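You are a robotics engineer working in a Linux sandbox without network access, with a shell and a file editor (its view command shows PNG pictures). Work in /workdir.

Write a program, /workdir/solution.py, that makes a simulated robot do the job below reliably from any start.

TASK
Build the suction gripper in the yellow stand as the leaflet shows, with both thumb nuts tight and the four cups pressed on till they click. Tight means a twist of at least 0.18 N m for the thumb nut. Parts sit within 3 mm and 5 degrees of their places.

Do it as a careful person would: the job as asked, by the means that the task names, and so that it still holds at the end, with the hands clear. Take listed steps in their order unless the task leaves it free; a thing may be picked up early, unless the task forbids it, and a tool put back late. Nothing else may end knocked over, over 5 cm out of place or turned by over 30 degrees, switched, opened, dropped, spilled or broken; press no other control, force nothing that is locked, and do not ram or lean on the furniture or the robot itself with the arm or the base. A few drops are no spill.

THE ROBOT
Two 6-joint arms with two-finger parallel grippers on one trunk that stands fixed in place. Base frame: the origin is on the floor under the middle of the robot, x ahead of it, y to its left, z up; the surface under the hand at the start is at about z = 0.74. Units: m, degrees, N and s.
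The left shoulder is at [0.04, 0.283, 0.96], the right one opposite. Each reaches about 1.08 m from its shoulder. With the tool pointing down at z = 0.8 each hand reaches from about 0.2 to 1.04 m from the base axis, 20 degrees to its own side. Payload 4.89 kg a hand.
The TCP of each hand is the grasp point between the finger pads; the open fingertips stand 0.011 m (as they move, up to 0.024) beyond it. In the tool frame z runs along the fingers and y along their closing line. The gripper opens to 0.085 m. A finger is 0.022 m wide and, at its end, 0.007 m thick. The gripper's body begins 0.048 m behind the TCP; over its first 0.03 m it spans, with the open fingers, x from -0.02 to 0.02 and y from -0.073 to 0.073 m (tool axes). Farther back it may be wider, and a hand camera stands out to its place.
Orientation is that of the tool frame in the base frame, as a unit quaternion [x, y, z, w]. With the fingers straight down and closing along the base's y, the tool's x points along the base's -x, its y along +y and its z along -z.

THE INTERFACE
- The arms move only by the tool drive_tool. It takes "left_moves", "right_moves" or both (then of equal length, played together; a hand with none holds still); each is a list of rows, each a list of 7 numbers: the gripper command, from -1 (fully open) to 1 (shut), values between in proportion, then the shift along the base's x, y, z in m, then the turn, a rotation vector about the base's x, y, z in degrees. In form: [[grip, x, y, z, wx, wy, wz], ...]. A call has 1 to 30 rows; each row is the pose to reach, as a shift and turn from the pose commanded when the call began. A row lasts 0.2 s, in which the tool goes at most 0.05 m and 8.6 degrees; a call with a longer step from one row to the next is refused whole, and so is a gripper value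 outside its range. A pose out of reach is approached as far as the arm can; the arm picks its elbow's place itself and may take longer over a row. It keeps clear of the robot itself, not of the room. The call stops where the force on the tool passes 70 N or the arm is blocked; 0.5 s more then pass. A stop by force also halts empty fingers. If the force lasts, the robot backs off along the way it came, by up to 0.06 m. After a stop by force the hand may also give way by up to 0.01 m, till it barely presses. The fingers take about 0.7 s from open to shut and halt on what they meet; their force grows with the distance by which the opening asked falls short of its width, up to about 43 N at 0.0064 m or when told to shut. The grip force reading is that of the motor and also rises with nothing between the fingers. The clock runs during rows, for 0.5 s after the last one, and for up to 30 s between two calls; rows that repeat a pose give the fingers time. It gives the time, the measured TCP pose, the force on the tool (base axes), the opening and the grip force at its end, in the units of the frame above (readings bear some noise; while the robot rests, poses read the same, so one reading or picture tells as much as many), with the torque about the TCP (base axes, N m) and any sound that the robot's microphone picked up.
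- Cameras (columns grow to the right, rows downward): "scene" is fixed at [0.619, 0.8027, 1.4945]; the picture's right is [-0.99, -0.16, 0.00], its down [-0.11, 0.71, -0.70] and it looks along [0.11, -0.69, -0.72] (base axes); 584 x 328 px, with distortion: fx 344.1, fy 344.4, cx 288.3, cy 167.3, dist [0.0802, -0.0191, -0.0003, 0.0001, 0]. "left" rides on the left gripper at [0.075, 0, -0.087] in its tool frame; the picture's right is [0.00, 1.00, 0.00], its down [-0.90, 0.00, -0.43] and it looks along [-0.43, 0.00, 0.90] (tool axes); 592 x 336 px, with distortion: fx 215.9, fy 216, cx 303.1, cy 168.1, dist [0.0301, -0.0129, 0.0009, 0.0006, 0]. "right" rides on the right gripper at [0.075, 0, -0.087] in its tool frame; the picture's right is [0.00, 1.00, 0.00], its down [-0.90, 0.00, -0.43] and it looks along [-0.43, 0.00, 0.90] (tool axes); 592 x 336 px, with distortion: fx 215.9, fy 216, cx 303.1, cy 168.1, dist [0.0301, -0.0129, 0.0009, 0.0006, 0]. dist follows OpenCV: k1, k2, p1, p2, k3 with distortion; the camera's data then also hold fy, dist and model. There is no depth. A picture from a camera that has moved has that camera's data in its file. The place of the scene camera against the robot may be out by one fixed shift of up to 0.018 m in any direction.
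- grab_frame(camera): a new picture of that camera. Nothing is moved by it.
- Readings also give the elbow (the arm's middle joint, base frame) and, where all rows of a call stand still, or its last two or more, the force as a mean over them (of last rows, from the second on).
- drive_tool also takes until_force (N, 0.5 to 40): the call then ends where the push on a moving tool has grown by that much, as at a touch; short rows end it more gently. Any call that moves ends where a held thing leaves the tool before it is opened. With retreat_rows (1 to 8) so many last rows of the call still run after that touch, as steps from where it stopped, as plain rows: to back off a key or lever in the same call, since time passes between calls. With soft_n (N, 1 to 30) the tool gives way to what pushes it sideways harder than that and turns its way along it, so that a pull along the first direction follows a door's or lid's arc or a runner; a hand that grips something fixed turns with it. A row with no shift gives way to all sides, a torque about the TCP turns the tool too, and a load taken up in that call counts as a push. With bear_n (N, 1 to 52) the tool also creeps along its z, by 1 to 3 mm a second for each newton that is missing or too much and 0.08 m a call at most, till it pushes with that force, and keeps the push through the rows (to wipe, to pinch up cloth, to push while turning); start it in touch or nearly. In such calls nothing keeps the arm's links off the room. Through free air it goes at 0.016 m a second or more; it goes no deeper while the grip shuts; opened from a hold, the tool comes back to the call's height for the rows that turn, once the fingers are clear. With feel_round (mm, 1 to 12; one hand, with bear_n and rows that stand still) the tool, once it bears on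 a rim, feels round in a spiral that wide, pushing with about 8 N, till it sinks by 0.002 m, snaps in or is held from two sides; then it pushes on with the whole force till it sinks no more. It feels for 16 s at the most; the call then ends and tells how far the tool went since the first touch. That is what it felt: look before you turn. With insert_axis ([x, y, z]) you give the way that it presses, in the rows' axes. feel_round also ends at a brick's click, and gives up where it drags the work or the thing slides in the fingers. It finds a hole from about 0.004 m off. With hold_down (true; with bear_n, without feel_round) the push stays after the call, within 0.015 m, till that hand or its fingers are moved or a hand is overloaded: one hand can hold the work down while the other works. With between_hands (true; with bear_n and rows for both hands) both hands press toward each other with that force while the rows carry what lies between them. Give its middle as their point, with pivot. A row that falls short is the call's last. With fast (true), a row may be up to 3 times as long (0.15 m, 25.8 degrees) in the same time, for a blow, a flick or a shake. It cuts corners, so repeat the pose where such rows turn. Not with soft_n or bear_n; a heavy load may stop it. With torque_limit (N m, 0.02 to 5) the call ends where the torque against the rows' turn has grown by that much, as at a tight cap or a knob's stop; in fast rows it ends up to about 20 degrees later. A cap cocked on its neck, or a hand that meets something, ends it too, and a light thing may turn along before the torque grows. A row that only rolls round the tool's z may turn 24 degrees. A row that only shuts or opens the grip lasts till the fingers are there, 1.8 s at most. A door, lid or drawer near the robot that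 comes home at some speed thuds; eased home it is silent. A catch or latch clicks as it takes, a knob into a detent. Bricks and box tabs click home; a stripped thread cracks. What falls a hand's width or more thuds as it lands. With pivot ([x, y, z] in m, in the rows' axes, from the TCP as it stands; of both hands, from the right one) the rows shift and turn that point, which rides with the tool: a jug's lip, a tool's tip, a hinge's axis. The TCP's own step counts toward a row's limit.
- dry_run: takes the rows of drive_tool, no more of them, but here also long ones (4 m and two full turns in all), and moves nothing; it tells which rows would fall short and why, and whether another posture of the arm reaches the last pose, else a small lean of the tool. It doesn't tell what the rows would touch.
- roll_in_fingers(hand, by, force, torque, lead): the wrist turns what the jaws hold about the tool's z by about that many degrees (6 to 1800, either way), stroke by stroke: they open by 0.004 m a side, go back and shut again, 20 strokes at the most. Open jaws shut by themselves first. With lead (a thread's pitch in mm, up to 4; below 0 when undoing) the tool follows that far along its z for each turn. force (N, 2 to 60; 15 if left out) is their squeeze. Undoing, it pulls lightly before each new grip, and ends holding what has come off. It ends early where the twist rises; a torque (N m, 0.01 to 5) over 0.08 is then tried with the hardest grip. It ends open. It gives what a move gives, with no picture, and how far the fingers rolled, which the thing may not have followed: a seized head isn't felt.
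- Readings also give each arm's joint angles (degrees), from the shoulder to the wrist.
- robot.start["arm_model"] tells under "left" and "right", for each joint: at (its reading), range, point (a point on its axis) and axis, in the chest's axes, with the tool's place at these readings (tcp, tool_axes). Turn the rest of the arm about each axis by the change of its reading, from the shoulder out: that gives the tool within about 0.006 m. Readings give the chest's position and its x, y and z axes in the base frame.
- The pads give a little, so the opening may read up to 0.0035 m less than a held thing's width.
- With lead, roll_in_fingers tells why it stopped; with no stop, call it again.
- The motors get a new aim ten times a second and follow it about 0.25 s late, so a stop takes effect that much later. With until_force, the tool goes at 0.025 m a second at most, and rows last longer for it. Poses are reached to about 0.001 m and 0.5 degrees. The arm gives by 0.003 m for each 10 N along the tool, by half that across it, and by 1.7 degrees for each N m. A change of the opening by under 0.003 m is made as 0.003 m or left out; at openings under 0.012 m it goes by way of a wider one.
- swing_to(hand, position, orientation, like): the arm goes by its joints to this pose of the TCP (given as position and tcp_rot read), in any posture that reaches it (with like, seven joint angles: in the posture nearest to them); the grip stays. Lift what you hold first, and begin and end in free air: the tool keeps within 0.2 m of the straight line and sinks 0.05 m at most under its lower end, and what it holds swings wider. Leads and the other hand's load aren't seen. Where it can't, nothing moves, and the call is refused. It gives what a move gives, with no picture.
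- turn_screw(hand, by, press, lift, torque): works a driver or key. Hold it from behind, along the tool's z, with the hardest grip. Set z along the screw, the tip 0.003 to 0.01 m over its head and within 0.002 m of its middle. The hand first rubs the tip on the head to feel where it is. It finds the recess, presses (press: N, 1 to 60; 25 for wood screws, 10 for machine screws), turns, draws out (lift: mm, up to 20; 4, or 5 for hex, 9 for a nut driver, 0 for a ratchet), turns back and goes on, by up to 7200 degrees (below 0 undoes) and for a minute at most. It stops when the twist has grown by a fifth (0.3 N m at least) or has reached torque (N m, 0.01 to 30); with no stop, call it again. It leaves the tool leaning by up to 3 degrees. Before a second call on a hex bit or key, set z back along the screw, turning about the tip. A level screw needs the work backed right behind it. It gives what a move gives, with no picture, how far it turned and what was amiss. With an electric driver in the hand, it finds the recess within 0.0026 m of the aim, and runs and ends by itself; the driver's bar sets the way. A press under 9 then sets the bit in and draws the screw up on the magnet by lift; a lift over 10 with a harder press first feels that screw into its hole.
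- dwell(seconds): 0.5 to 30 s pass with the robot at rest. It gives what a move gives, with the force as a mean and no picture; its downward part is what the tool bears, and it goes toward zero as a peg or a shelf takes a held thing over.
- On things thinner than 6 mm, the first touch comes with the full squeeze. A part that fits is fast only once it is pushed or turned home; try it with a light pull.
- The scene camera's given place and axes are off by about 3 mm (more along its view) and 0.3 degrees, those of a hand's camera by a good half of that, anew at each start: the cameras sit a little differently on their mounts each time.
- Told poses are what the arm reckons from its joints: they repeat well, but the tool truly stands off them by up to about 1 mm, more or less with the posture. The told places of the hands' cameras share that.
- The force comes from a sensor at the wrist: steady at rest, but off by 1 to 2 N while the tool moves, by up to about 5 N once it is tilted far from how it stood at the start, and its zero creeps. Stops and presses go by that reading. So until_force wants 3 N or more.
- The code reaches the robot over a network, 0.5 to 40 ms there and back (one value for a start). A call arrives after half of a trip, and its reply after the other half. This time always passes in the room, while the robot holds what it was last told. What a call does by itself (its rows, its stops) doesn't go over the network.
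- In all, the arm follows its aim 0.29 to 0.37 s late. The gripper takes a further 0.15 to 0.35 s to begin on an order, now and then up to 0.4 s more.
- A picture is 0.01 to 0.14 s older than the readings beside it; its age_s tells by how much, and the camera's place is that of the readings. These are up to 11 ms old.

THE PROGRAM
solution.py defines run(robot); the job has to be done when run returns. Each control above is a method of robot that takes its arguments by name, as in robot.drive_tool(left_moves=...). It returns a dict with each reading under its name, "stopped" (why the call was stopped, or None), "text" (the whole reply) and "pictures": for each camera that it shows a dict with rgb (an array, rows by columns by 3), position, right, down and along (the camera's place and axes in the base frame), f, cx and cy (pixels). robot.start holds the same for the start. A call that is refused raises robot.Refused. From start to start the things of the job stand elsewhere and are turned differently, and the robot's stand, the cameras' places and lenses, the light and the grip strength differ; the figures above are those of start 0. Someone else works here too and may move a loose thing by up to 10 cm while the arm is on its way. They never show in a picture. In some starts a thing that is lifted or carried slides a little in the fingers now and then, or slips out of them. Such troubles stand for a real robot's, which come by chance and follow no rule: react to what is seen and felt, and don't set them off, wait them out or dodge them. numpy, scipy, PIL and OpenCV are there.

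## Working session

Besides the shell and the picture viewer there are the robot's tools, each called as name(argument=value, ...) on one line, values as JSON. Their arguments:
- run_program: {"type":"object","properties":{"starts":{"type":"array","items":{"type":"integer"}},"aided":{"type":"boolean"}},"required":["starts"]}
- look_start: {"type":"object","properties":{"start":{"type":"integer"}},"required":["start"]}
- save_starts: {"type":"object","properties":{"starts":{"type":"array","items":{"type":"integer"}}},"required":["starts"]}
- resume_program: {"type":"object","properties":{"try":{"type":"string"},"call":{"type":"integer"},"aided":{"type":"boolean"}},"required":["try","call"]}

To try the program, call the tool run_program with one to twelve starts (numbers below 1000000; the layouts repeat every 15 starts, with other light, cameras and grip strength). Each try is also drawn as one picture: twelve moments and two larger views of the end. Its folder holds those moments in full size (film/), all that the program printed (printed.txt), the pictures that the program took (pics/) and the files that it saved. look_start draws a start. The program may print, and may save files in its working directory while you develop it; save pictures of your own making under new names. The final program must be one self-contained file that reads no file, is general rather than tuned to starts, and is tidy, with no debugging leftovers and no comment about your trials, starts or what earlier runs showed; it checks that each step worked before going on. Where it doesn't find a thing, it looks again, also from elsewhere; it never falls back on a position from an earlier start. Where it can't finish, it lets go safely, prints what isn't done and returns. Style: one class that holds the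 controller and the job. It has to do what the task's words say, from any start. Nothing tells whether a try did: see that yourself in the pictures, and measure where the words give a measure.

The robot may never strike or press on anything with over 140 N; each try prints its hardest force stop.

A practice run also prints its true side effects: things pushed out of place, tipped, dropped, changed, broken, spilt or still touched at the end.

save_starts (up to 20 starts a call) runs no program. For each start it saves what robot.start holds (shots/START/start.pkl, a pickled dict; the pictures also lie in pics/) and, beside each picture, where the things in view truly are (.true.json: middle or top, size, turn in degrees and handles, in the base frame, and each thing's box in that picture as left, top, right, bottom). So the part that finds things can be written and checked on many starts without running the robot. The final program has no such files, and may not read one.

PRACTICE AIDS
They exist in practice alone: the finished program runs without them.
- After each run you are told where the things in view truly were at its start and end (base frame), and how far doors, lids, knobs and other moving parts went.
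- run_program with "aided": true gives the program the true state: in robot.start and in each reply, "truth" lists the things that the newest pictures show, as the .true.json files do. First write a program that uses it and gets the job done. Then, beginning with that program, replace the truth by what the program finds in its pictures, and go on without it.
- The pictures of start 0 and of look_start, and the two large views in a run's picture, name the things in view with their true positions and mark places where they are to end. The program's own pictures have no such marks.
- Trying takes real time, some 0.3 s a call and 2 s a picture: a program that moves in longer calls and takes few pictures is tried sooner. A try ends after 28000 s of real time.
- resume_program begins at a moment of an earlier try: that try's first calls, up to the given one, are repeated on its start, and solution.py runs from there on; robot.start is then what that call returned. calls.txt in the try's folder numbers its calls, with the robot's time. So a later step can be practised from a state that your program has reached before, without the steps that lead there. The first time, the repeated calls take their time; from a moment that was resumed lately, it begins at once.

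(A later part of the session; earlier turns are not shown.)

View /workdir/runs/049_start400/film.png

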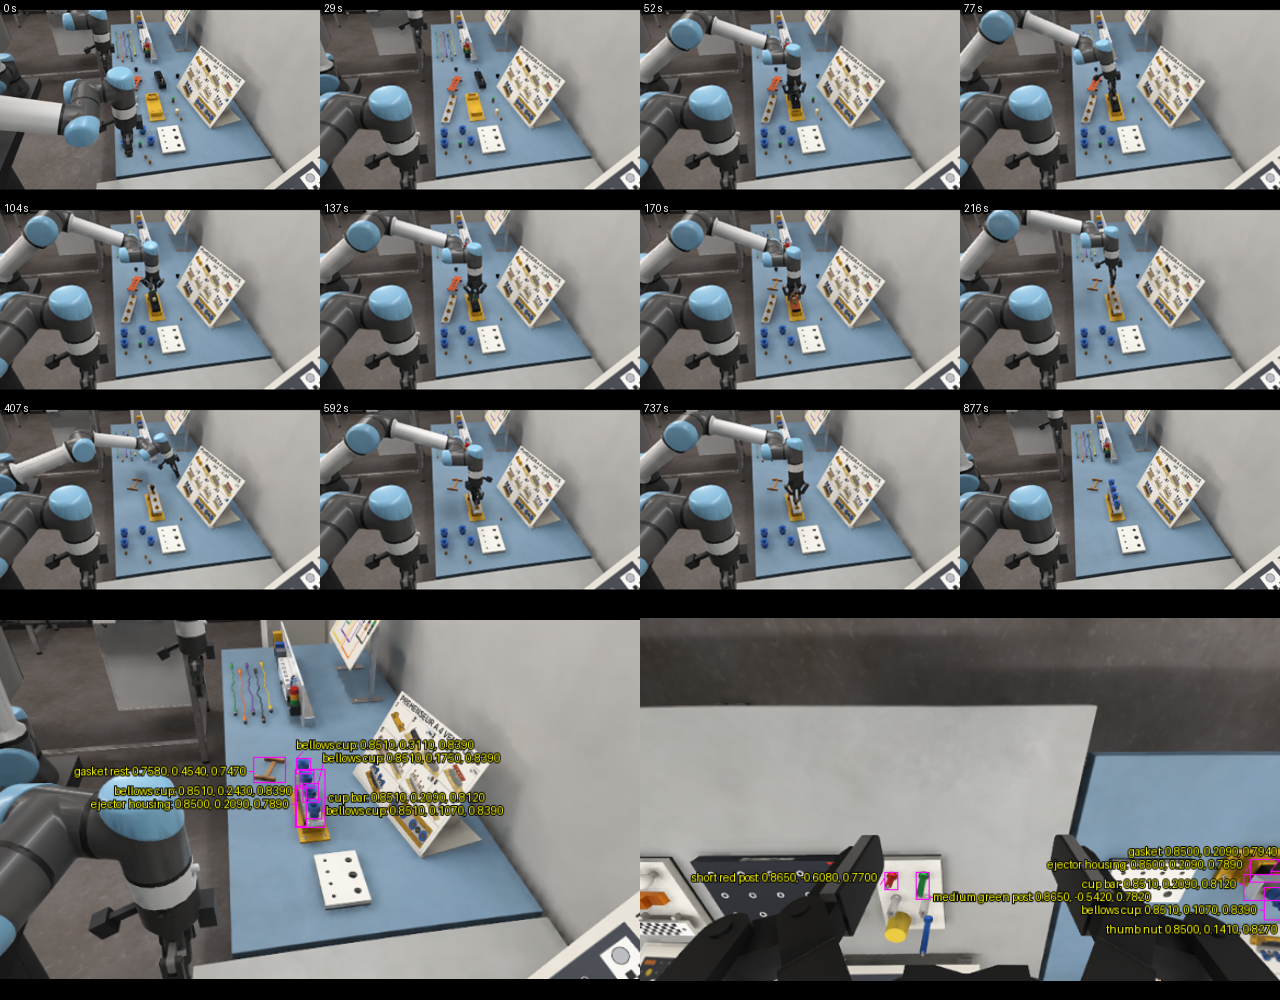

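```bash
cd /workdir && ls runs/049_start400/pics | grep png | tail -12; sed -n 1,520p solution.py
```

```text
330_left.png
337_left.png
342_left.png
344_left.png
349_left.png
351_left.png
358_left.png
363_left.png
365_left.png
369_left.png
371_left.png
381_left.png
"""Builds the four-cup suction gripper in the yellow stand, in the leaflet's order.

The hand cameras find the parts by colour and fit a model of each to its outline.  Every part is
then brought to its place by one loop: look, grasp, carry, look again, feel it in, check.  A part
that was moved, has slid in the fingers or has fallen is found again, stood up and taken anew.
Lengths are in metres, angles in degrees, poses are 4 x 4 matrices in the base frame.
"""
from functools import lru_cache
from itertools import product
from types import SimpleNamespace as Record

import cv2
import numpy as np
from scipy.ndimage import binary_fill_holes, maximum_filter1d
from scipy.spatial.distance import cdist
from scipy.spatial.transform import Rotation

MM = 0.001
TABLE = 0.74
UP = np.array([0.0, 0.0, 1.0])
SIDE = {"left": 1, "right": -1}
OPEN = 85 * MM


def changed(record, **fields):
    return Record(**{**vars(record), **fields})


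# ---------------------------------------------------------------- poses

def pose(position=(0, 0, 0), turn=(0, 0, 0)):
    """A pose from a position and a rotation vector."""
    result = np.eye(4)
    result[:3, :3] = cv2.Rodrigues(np.radians(np.array(turn, float)))[0]
    result[:3, 3] = position
    return result


def apply(frame, points):
    return np.asarray(points, float) @ frame[:3, :3].T + frame[:3, 3]


def inverse(frame):
    return np.linalg.inv(frame)


def shifted(frame, shift):
    return pose(shift) @ frame


def raised(frame, height):
    return shifted(frame, height * UP)


def turn_between(start, end):
    """The rotation vector, in base axes, that takes one pose's axes to the other's."""
    return Rotation.from_matrix(end[:3, :3] @ start[:3, :3].T).as_rotvec(degrees=True)


def heading(frame):
    return np.degrees(np.arctan2(frame[1, 0], frame[0, 0]))


def lean(frame):
    return np.degrees(np.arccos(np.clip(frame[2, 2], -1, 1)))


def apart(first, second):
    """The level distance between two poses."""
    return np.linalg.norm(first[:2, 3] - second[:2, 3])


def wrapped(angle):
    return (angle + 180) % 360 - 180


def tool_pose(position, yaw=0.0, tilt=0.0, bank=0.0):
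    """Fingers down, leaning by tilt towards yaw, with the camera on the side they lean away from, and by bank sideways."""
    return pose(position, (0, 0, yaw)) @ pose(turn=(0, 180 - tilt, 0)) @ pose(turn=(-bank, 0, 0))


# ---------------------------------------------------------------- shapes (given in mm)

def box(x, y, z):
    return MM * np.array([(a, b, c) for a in x for b in y for c in z], float)


def ring(radius, z, x=0.0, count=20):
    angles = np.linspace(0, 2 * np.pi, count, endpoint=False)
    radius = radius * (1 + np.pi ** 2 / count ** 2 / 3)
    return MM * np.c_[x + radius * np.cos(angles), radius * np.sin(angles), np.full(count, z)]


def lathe(*profile, x=0.0):
    """The convex solid through these (height, radius) rings."""
    return np.vstack([ring(radius, z, x) for z, radius in profile])


def tip_reach(width):
    """How far the fingertips stand beyond the TCP at this opening."""
    return -0.03285 + np.sqrt(0.05715 ** 2 - (width / 2 - 0.0055) ** 2)


def finger_solids(width):
    """The gripper in the tool frame as convex solids: both fingers with their links, and the palm."""
    y, z = width / MM / 2, tip_reach(width) / MM
    finger = [box((-11, 11), (y, y + 7.5), (z - 38, z)),
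              np.vstack([box((-8, 8), (y + 7, y + 10), [z - 2]), box((-8, 8), (y + 7, y + 16), (z - 42, z - 16))]),
              box((-14, 14), (y + 3, y + 31), (z - 57, z - 39)),
              np.vstack([box((-20, 20), (y + 2, y + 14), (z - 51, z - 39)), box((-20, 20), (6, 19), (-83, -71))]),
              np.vstack([box((-14, 14), (y + 19, y + 31), (z - 57, z - 45)),
                         box((-14, 14), (y / 4 + 44, y / 4 + 60), (-93, -70))])]
    return finger + [solid * (1, -1, 1) for solid in finger] + [box((-20, 20), (-24, 24), (-85, -52))]


def circle_marks(radius, z, x=0.0, y=0.0, count=28):
    """A circle's points on an upward face, each with the direction across the edge."""
    angles = np.linspace(0, 2 * np.pi, count, endpoint=False)
    across = np.c_[np.cos(angles), np.sin(angles), np.zeros(count)]
    return np.c_[MM * (radius * across + (x, y, z)), across]


def shape(name, solids, marks=(), key=0, handles=(), underside=()):
    """A thing as (colour, convex solid) pairs, with the rims of its holes; it is sought by the key solid's colour.
    The solids of its underside don't show clearly while it stands."""
    colours, bodies = zip(*solids, *underside)
    corners = np.vstack(bodies)
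    size = np.abs(corners[:, :2]).max(axis=0)
    return Record(name=name, colours=colours[:len(solids)], solids=bodies[:len(solids)], key=key,
                  all_colours=colours, bodies=bodies, marks=np.vstack([np.zeros((0, 6)), *marks]), handles=handles,
                  height=corners[:, 2].max(), size=size, round=size[0] < 1.1 * size[1],
                  slab=max(bodies, key=lambda body: np.ptp(body, axis=0).prod()))


def handle(width, floor, squeeze=7, x=0, bank=0, top=0, play=14, price=0):
    """A place to grip: its width, the fingertips' least height and how much wider the fingers come in.
    Fingers that come in banked, for more reach, take one side with a fingertip and the other by its top edge."""
    side, slant = np.sign(bank), np.radians(abs(bank))
    across = width * np.cos(slant) + (top - floor) * np.sin(slant)
    fingertip = pose(MM * np.array([x, -side * width / 2, floor]), (bank, 0, 0))
    stance = fingertip @ pose(MM * np.array([0, side * across / 2, -floor]))
    return Record(width=across * MM, floor=floor * MM, squeeze=squeeze * MM, opening=(across + play) * MM,
                  release=(across + min(play, 8)) * MM, widest=(across + max(play - 10, 4)) * MM,
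                  stance=stance, bank=bank, price=price + abs(bank) / 3 + abs(x) / 8)


def upper_part(kind, height):
    """What shows of a shape that is sunk in this deep."""
    solids = [(c, np.maximum(s, (-1, -1, height))) for c, s in zip(kind.colours, kind.solids) if s[:, 2].max() > height + MM]
    return shape(kind.name, solids, [kind.marks], key=max(kind.key - len(kind.solids) + len(solids), 0))


def hexagon(flats, z, x):
    angles = np.radians(np.arange(30, 360, 60))
    return MM * np.array([(x + flats / 3 ** 0.5 * np.cos(a), flats / 3 ** 0.5 * np.sin(a), b) for a in angles for b in z])


STUDS, NIPPLES, BANKS = (-68, 68), (-102, -34, 34, 102), (0, -7, 7, -14, 14)
CRADLE = [box((55, 90), (-28, 28), (8, 12)), np.vstack([box((86, 90), (-34, 34), [12]), box((90, 94), (-34, 34), [34])]),
          *[np.vstack([box((55, 86), (24, 28), [12]), box((55, 86), (27, 32), [32])]) * (1, side, 1) for side in (1, -1)]]
STAND = shape("stand", [("yellow", box((-124.5, 124.5), (-42, 42), (0, 8)))]
              + [("yellow", solid * (end, 1, 1)) for solid in CRADLE for end in (1, -1)],
              [circle_marks(5, 8.5, x, y, 14) for x in (-111, 111) for y in (-28.5, 28.5)])
BLOCK = shape("parts block", [("white", box((-87, 87), (-57, 57), (4, 18)))])
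REST = shape("gasket rest", [("bronze", box((-70, 70), (-14, 14), (0, 14)))]
             + [("bronze", box(ends, (-34, 34), (0, 14))) for ends in ((-61, -47), (47, 61))])
BORES = [(0, 10.3), (-34, 8.3), (34, 8.3)]
STUD_TIPS = [("white", lathe((62, 2.9), (73, 2.9), (74, 2), x=x)) for x in STUDS]
HOUSING = shape("housing", [("dark", box((-85, 85), (-23, 23), (10, 40))), *STUD_TIPS],
                [circle_marks(radius, 40, x) for x, radius in BORES],
                handles=[handle(46, 13 if bank else 18, x=x, bank=bank, top=40)
                         for bank in BANKS + (-21, 21) for x in (0, -16, 16)],
                underside=[("white", lathe((0, 20), (10, 20)))])
GASKET = shape("gasket", [("red", box((-85, 85), (-23, 23), (0, 4)))],
               [circle_marks(radius, 2, x) for x, radius in BORES] + [circle_marks(3.2, 2, x, count=14) for x in STUDS],
               handles=[handle(46, floor, x=x, price=(floor + 10) / 2)
                        for floor in (-10, -1.5) for x in (0, -28, 28, -56, 56, -74, 74)])
BAR = shape("cup bar", [("white", box((-122, 122), (-23, 23), [18]))]
            + [("yellow", hexagon(23, (18, 21.6), x)) for x in NIPPLES]
            + [("yellow", lathe((21.6, 7.5), (31, 7.5), (32.5, 6.5), x=x)) for x in NIPPLES],
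            [circle_marks(3.4, 18, x, count=14) for x in STUDS] + [circle_marks(4.6, 32.5, x, count=20) for x in NIPPLES],
            key=1, handles=[handle(46, 2 if bank else 4, x=x, bank=bank, top=18) for bank in BANKS for x in (0, -16, 16)],
            underside=[("steel", box((-122, 122), (-23, 23), (0, 18)))])
SILENCER = shape("silencer", [("cream", lathe((0, 9), (1, 10), (37.7, 10), (38.7, 9)))], handles=[handle(20, 27)])
CARTRIDGE = shape("cartridge", [("dull", lathe((0, 5), (2.8, 7.6), (24, 7.6))),
                                ("green", lathe((24, 7.6), (37.2, 7.6), (38.2, 6.6)))],
                  key=1, handles=[handle(16, 27)])
NUT = shape("thumb nut", [("dark", lathe((0, 6.9), (0.7, 7.6), (15.5, 7.6))),
                          ("dark", lathe((15.5, 12.6), (27.5, 12.6)))],
            key=1, handles=[handle(26, 17)])
STRAINER = shape("strainer", [("yellow", lathe((0, 2.4), (1, 3.4), (8.4, 3.4))),
                              ("bronze", lathe((8.4, 5.9), (18.6, 5.9), (21.3, 3.2)))],
                 key=1, handles=[handle(13, 10)])
CUP = shape("cup", [("blue", lathe((0, 12.8), (12, 12.8))),
                    ("blue", lathe((12, 13), (17.3, 17.1), (22, 13))),
                    ("blue", lathe((22, 13), (26.8, 17.1), (31, 13))),
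                    ("blue", lathe((31, 13), (39.2, 19.7), (39.7, 19.7)))],
            key=2, handles=[handle(40, 14, squeeze=12)])


def step(kind, host, places, seat, entry, force, tilt, sunk=0, slack=2.5, guide=None):
    """A line of the leaflet.  The part's foot goes to these places along its host and to the height seat in it,
    where it is hidden up to sunk.  It first meets something when entry higher, and is pressed with force to within
    slack of its seat; the tool may lean by tilt meanwhile.  A guide is the piece of the host that it is aimed at."""
    return Record(kind=kind, host=host, seats=[pose((x * MM, 0, seat * MM)) for x in places], entry=entry * MM,
                  force=force, tilt=tilt, showing=upper_part(kind, sunk * MM), slack=slack * MM, guide=guide)


LEAFLET = [
    step(HOUSING, STAND, [0], 12, 22, 8, 20),
    step(SILENCER, HOUSING, [0], 16, 24, 6, 20, sunk=24),
    step(CARTRIDGE, HOUSING, (-34, 34), 16, 24, 6, 20, sunk=24),
    step(GASKET, HOUSING, [0], 40, 34, 4, 0, slack=12, guide=shape("studs", STUD_TIPS)),
    step(BAR, GASKET, [0], 4, 30, 8, 10),
    step(NUT, BAR, STUDS, 18, 12, 5, 0, slack=8),
    step(STRAINER, BAR, NIPPLES, 24, 9, 4, 20, sunk=8.4),
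    step(CUP, BAR, NIPPLES, 23, 23, 4, 20, slack=12),
]


# ---------------------------------------------------------------- pictures

# Bounds on redness, blueness and brightness as balance() gives them; all three are zero on the table.
COLOURS = {
    "table": ((-0.08, 0.08), (-0.07, 0.07), (-1.0, 0.5)),
    "blue": ((-9, -0.03), (0.19, 9), (-9, 0.5)),
    "green": ((-9, -0.3), (-9, -0.3), (-1.5, 9)),
    "red": ((0.61, 9), (-0.85, -0.3), (-1.5, 9)),
    "yellow": ((0.0, 0.47), (-9, -0.75), (-1.6, 9)),
    "bronze": ((0.35, 0.68), (-1.8, -0.47), (-1.4, 0.05)),
    "cream": ((0.07, 0.31), (-0.58, -0.25), (-0.7, 9)),
    "white": ((0.065, 0.28), (-0.24, -0.04), (-0.55, 9)),
    "steel": ((0.065, 0.38), (-0.6, -0.04), (-0.9, 9)),
    "dark": ((-0.1, 0.47), (-0.35, 0.15), (-9, -0.85)),
    "dull": ((0.08, 0.92), (-0.5, 0.05), (-9, -0.45)),
}
CAMERA_AXES = np.array([(0, 1, 0), (-0.9028, 0, -0.43), (-0.43, 0, 0.9028)])
CAMERA_PLACE = MM * np.array([75, 0, -87])


def make_view(picture, tcp, width, mount):
    """A picture freed of its distortion, taken from the mount's place in the tool frame, with the fingers masked."""
    matrix = np.array([[picture["f"], 0, picture["cx"]], [0, picture.get("fy", picture["f"]), picture["cy"]], [0, 0, 1]])
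    size = picture["rgb"].shape[1::-1]
    distortion = np.array(picture.get("dist", [0] * 5), float)
    maps = cv2.initUndistortRectifyMap(matrix, distortion, None, matrix, size, cv2.CV_32FC1)
    rgb = cv2.remap(np.float32(picture["rgb"]), *maps, cv2.INTER_CUBIC, borderMode=cv2.BORDER_REPLICATE)
    u, _, vt = np.linalg.svd(np.array([picture["right"], picture["down"], picture["along"]], float))
    axes, tool = u @ vt, pose(tcp)
    tool[:3, :3] = axes.T @ CAMERA_AXES
    view = Record(rgb=np.maximum(cv2.GaussianBlur(rgb, (0, 0), 0.6), 0) + 2, axes=axes, matrix=matrix, tool=tool,
                  place=apply(tool, mount), maps={}, logs=None)
    view.frame = (maps[0] > 2) & (maps[0] < size[0] - 3) & (maps[1] > 2) & (maps[1] < size[1] - 3)
    view.open = view.frame & ~silhouette(view, finger_solids(width), tool, 2)
    return view


def project(view, points):
    local = (np.asarray(points) - view.place) @ view.axes.T
    return (local / np.maximum(local[..., 2:], 0.005)) @ view.matrix[:2].T


def sample(image, pixels):
    """The image's values at these pixels; zero outside it."""
    flat = np.float32(np.clip(pixels, -9, 9999)).reshape(-1, 2)
    padded = np.resize(flat, (-(-len(flat) // 1024), 1024, 2)) if len(flat) else np.zeros((1, 1024, 2), np.float32)
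    values = cv2.remap(np.asarray(image, np.float32), padded, None, cv2.INTER_LINEAR)
    return values.reshape((-1,) + image.shape[2:])[:len(flat)].reshape(pixels.shape[:-1] + image.shape[2:])


def silhouette(view, solids, frame, margin=0):
    mask = np.zeros(view.rgb.shape[:2], np.uint8)
    for solid in solids:
        pixels = np.clip(project(view, apply(frame, solid)), -3e4, 3e4)
        cv2.fillConvexPoly(mask, cv2.convexHull(np.int32(np.round(pixels * 8))), 1, shift=3)
    return grown(mask, margin)


def grown(mask, margin):
    kernel = cv2.getStructuringElement(cv2.MORPH_ELLIPSE, (2 * abs(margin) + 1,) * 2)
    return (cv2.dilate if margin > 0 else cv2.erode)(np.uint8(mask), kernel) > 0


def table_colour(views):
    """The commonest colour that these views show on the table's plane in front of the robot."""
    spots = np.array([(x, y, TABLE) for x in np.arange(0.64, 1.02, 0.006) for y in np.arange(-0.2, 0.5, 0.006)])
    seen = np.vstack([sample(v.rgb, project(v, spots))[sample(v.open, project(v, spots)) > 0.9] for v in views])
    tints = np.log(seen[:, ::2] / seen[:, 1:2])
    tint = np.median(tints, axis=0)
    return np.median(seen[np.linalg.norm(tints - tint, axis=1) < 0.08], axis=0)


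def balance(view, table):
    """Puts the view's colours in terms of the table's, whatever the light and the exposure."""
    rgb = view.rgb / np.float32(table)
    tints = np.log(rgb[..., ::2] / rgb[..., 1:2])
    bare = (np.abs(tints).max(axis=2) < 0.05) & view.open
    view.rgb = rgb / (np.percentile(rgb[bare, 1], 60) if bare.sum() > 2000 else 1.0)
    view.logs = np.dstack([tints[..., 0] + 0.15 * tints[..., 1], tints[..., 1], np.log(view.rgb[..., 1])])


def colour_map(view, *names):
    """How surely each pixel has one of these colours, from 0 to 1."""
    if names not in view.maps:
        bounds = [np.float32(COLOURS[name]) for name in names]
        softness = np.float32([0.06, 0.06, 0.2])
        depth = [(np.minimum(view.logs - b[:, 0], b[:, 1] - view.logs) / softness).min(axis=2) for b in bounds]
        view.maps[names] = np.clip(0.5 + np.max(depth, axis=0), 0, 1)
    return view.maps[names]


# ---------------------------------------------------------------- fitting a shape to its outline

def seen_as(kind, frame):
    """The shape as it shows in this pose.  One that has rolled over shows its underside too, and no holes;
    of the bar, though, only the faces that look upwards show, as the others mirror the table."""
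    if not rolled_over(frame):
        return kind
    if kind is not BAR:
        return changed(kind, colours=kind.all_colours, solids=kind.bodies, marks=kind.marks[:0])
    upward = (np.sign(kind.slab - kind.slab.mean(axis=0)) * frame[2, :3]).max(axis=1) > 0.5
    return changed(kind, colours=("steel", *kind.colours[1:]), solids=(kind.slab[upward], *kind.solids[1:]),
                   marks=kind.marks[:0])


def remoteness(view, kind, frame):
    """How far each solid is from the camera along the shape's axis; the nearer ones hide the farther."""
    return np.abs(np.array([solid[:, 2].mean() for solid in kind.solids]) - apply(inverse(frame), view.place)[2])


def outline(view, kind, frame):
    """Points of the shape that make its outline in the view, with the way out and the length each stands for.
    A solid's edge also counts where it is seen against a solid of another colour."""
    hulls, found = [], []
    for number, solid in enumerate(kind.solids):
        corners = apply(frame, solid)
        pixels = project(view, corners)
        order = cv2.convexHull(np.float32(pixels), returnPoints=False).ravel()
        start, end = order, np.roll(order, -1)
        edge = pixels[end] - pixels[start]
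        length = np.maximum(np.linalg.norm(edge, axis=1), 1e-6)
        normal = edge[:, ::-1] * (1, -1) / length[:, None]
        hulls.append((normal, (normal * pixels[start]).sum(axis=1)))
        counts = np.clip(np.ceil(length / 2.5), 1, 60).astype(int)
        index = np.repeat(np.arange(len(order)), counts)
        part = (np.arange(len(index)) - (np.cumsum(counts) - counts)[index] + 0.5) / counts[index]
        points = corners[start[index]] + part[:, None] * (corners[end] - corners[start])[index]
        found.append(np.c_[points, normal[index], np.minimum(length / counts, 4)[index], np.full(len(index), number)])
    found = np.vstack(found)
    pixels = project(view, found[:, :3])
    within = np.array([(pixels @ normal.T - offset).max(axis=1) < -0.15 for normal, offset in hulls])
    gaps, colours = remoteness(view, kind, frame), np.array(kind.colours)
    hides = (gaps[:, None] < gaps) | (colours[:, None] == colours)
    return found[~np.any(within & hides[:, found[:, 6].astype(int)], axis=0), :6]


def marked_edges(view, kind, frame):
    """The rims of the shape's holes, in the form of outline()."""
    points, across = apply(frame, kind.marks[:, :3]), kind.marks[:, 3:] @ frame[:3, :3].T
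    along = project(view, points + MM * np.cross(frame[:3, 2], across)) - project(view, points)
    normal = along[:, ::-1] * (1, -1) / np.maximum(np.linalg.norm(along, axis=1, keepdims=True), 1e-9)
    return np.c_[points, normal, np.full(len(points), 2.0)]


def edge_offsets(view, kind, edges, reach, by_colour):
    """How far out along its normal each edge point finds the picture's edge, and how clearly."""
    steps = np.arange(-reach - 2, reach + 2.1, 0.5)
    lines = project(view, edges[:, :3])[:, None] + steps[:, None] * edges[:, None, 3:5]
    if by_colour:
        palettes = sorted(set(kind.colours)), [kind.colours[kind.key]]
        inside = np.array([sample(colour_map(view, *names), lines) for names in palettes])
        strength = (inside[..., :-8] + inside[..., 2:-6] - inside[..., 6:-2] - inside[..., 8:]).max(axis=0) / 2
    else:
        rgb = sample(view.rgb, lines)
        bright = rgb.mean(axis=2, keepdims=True)
        colourless = "dark" in kind.colours or "white" in kind.colours
        look = np.dstack([rgb / (bright + 0.15), bright * (1.2 if colourless else 0.3)])
        strength = np.linalg.norm(look[:, 5:-3] - look[:, 3:-5], axis=2) * 4
    free = sample(view.open, lines) > 0.9
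    strength = strength * (free[:, :-8] & free[:, 8:])
    best = np.argmax(strength * (1 - 0.3 * np.abs(steps[4:-4]) / reach), axis=1)
    inner = np.clip(best, 1, strength.shape[1] - 2)
    before, peak, after = (strength[np.arange(len(best)), inner + k] for k in (-1, 0, 1))
    offset = steps[4:-4][inner] + 0.25 * np.clip((before - after) / np.minimum(before - 2 * peak + after, -1e-6), -2, 2)
    return offset, np.clip((peak - 0.1) / 0.4, 0, 1) * (best == inner) * (np.minimum(before, after) > 0)


def freedom(shift=(0, 0, 0), turn=(0, 0, 0), axes=np.eye(3)):
    """The ways in which a fit may move a pose: their expected sizes in mm and degrees along these axes."""
    ways = np.zeros((6, 6))
    ways[:3, :3], ways[3:, 3:] = axes * np.multiply(shift, MM), axes * np.radians(turn)
    return ways[:, np.any(ways, axis=0)]


def fit(views, kind, start, ways, reaches=(8, 5, 3)):
    """Moves the pose until the shape's outline lies on the pictures' edges: first by colour, then by contrast."""
    kind, centre = seen_as(kind, start), middle(kind, start)
    amounts, frame = np.zeros(ways.shape[1] + 2), start
    for reach, by_colour in [(r, True) for r in reaches] + [(2.5, False), (2, False), (1.5, False)]:
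        rows, offsets, weights = [], [], []
        for view in views:
            edges = outline(view, kind, frame)
            rims = marked_edges(view, kind, frame)[:0 if by_colour else None]
            swelling = np.repeat(np.diag([1.0 if by_colour else 0.25, 0.5]), [len(edges), len(rims)], axis=0)
            edges = np.vstack([edges, rims])
            offset, clarity = edge_offsets(view, kind, edges, reach, by_colour)
            local = (edges[:, :3] - view.place) @ view.axes.T
            depth = np.maximum(local[:, 2:], 0.02)
            pull = np.c_[edges[:, 3:5], -(edges[:, 3:5] * local[:, :2]).sum(axis=1, keepdims=True) / depth]
            pull = pull @ view.axes * view.matrix[0, 0] / depth
            arms = edges[:, :3] - middle(kind, frame)
            rows.append(np.c_[np.c_[pull, np.cross(arms, pull)] @ ways, swelling])
            offsets.append(offset)
            weights.append(clarity * edges[:, 5])
        rows, offsets, weights = np.vstack(rows), np.concatenate(offsets), np.concatenate(weights)
        amounts[-2:] = 0
        step, noise = np.zeros_like(amounts), (3.0 if by_colour else 1.0)
        for spread in np.geomspace(reach, reach / 4, 4):
            trust = weights / (1 + ((offsets - rows @ step) / spread) ** 2) ** 2 / noise ** 2
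            stiffness = rows.T @ (rows * trust[:, None]) + np.eye(len(step))
            step = np.linalg.solve(stiffness, rows.T @ (trust * offsets) - amounts)
        amounts += step
        twist = ways @ amounts[:-2]
        frame = pose(centre + twist[:3], np.degrees(twist[3:])) @ shifted(start, -centre)
    return frame


def likeness(views, kind, frame):
    """How well the views bear out this pose, from 0 to 1: its colours inside, others outside, an edge between."""
    kind, scores, weights = seen_as(kind, frame), [], []
    for view in views:
        if kind.round and sample(view.frame, project(view, middle(kind, frame)[None]))[0] < 0.5:
            continue
        whole = np.zeros_like(view.open)
        inside = np.zeros(whole.shape, np.float32)
        for number in np.argsort(-remoteness(view, kind, frame)):
            mask = silhouette(view, [kind.solids[number]], frame)
            inside[mask] = colour_map(view, kind.colours[number])[mask]
            whole |= mask
        core, fringe = grown(whole, -1) & view.open, grown(whole, 4) & ~grown(whole, 1) & view.open
        if core.sum() < 12 or (whole & view.open).sum() < (0.5 if kind.round else 0.2) * whole.sum():
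            continue
        edges = outline(view, kind, frame)
        offset, clarity = edge_offsets(view, kind, edges, 2, False)
        shown = edges[:, 5] * (sample(view.open, project(view, edges[:, :3])) > 0.9)
        sharp = (np.sqrt(clarity) * np.exp(-(offset / 1.2) ** 2)) @ shown / (shown.sum() + 1e-9)
        outside = colour_map(view, kind.colours[kind.key * kind.round])[fringe].mean() if fringe.any() else 1.0
        scores.append(inside[core].mean() * (1 - outside) * sharp)
        weights.append(np.sqrt(core.sum()))
    return np.average(scores, weights=weights) if scores else 0.0


def masked(view, things):
    """The view without what these things cover."""
    free = view.open.copy()
    for thing in things:
        free &= ~silhouette(view, thing.kind.solids, thing.frame, 2)
    return changed(view, open=free)


def true_mount(views, width):
    """Where the camera really sits in the tool frame, from how it sees the open pads' inner edges and tips."""
    y, z = width / MM / 2, tip_reach(width) / MM
    pad = np.vstack([box((-11, 11), (y, y + 7.3), (z - 37.5, z - 3.5)), box((-7.5, 7.5), (y, y + 7.3), [z])])
    pads = shape("pads", [("dark", pad), ("dark", pad * (1, -1, 1))])
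    zones = [zone * (1, side, 1) for side in (1, -1)
             for zone in (box((-16, 16), (y - 6, y), (-22, z + 5)), box((6, 16), (y, y + 6), (z - 1, z + 5)))]
    first = views[0]
    edges = outline(first, pads, first.tool)
    edges = edges[sample(silhouette(first, zones, first.tool, 1), project(first, edges[:, :3])) > 0.5]
    brightest = np.clip(np.max([view.rgb.mean(axis=2) for view in views], axis=0), 0.4, 0.9)
    shifts = MM * np.mgrid[-10:11, -8:9, -12:13].reshape(3, -1).T
    pixels = project(first, edges[:, :3] + (shifts @ first.tool[:3, :3].T)[:, None])
    contrast = sum(np.sign(gap) * sample(brightest, pixels + gap * edges[:, 3:5]) for gap in (-3, -1, 1, 3))
    errors = []
    for view in views:
        frame = view.tool @ pose(shifts[np.argmax(contrast.mean(axis=1))])
        inner = changed(view, open=silhouette(view, zones, frame, 4))
        errors.append((inverse(view.tool) @ fit([inner], pads, frame, freedom((3, 3, 3)), ()))[:3, 3])
    return CAMERA_PLACE - np.median(errors, axis=0)


# ---------------------------------------------------------------- finding things

CELL = 2.5 * MM
WORK_AREA = ((0.56, 1.16), (-0.56, 0.80))
TUMBLES = [(0, 20, 0), (25, 0, 0), (60, 0, 0), (90, 0, 0), (135, 0, 0), (170, 0, 0)]


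def grid_of(area):
    return np.stack(np.meshgrid(*[np.arange(*span, CELL) for span in area], indexing="ij"), axis=-1)


CELLS = grid_of(WORK_AREA)


def cell_of(points):
    """The index of the cell under each point."""
    index = np.int32((np.asarray(points)[..., :2] - CELLS[0, 0]) / CELL + 0.5)
    return np.clip(index[..., 0], 0, CELLS.shape[0] - 1), np.clip(index[..., 1], 0, CELLS.shape[1] - 1)


def evidence(views, colour, cells, z):
    """The share of the views that show this colour at each cell of a level plane."""
    points = np.dstack([cells, np.broadcast_to(z, cells.shape[:2])])
    total, weight = 0.0, 1.0
    for view in views:
        pixels = project(view, points)
        trust = sample(view.open, pixels) / ((points - view.place) ** 2).sum(axis=2)
        total, weight = total + trust * sample(colour_map(view, colour), pixels), weight + trust
    return np.float32(total / weight)


def table_top(views):
    """The cells of the table, with the things that stand free on it."""
    bare = grown(grown(evidence(views, "table", CELLS, TABLE) > 0.25, -1), 1)
    _, labels, stats, _ = cv2.connectedComponentsWithStats(np.uint8(bare), connectivity=4)
    top = np.pad(labels == 1 + np.argmax(stats[1:, cv2.CC_STAT_AREA]), 20)
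    return binary_fill_holes(grown(grown(top, 16), -16))[20:-20, 20:-20]
```

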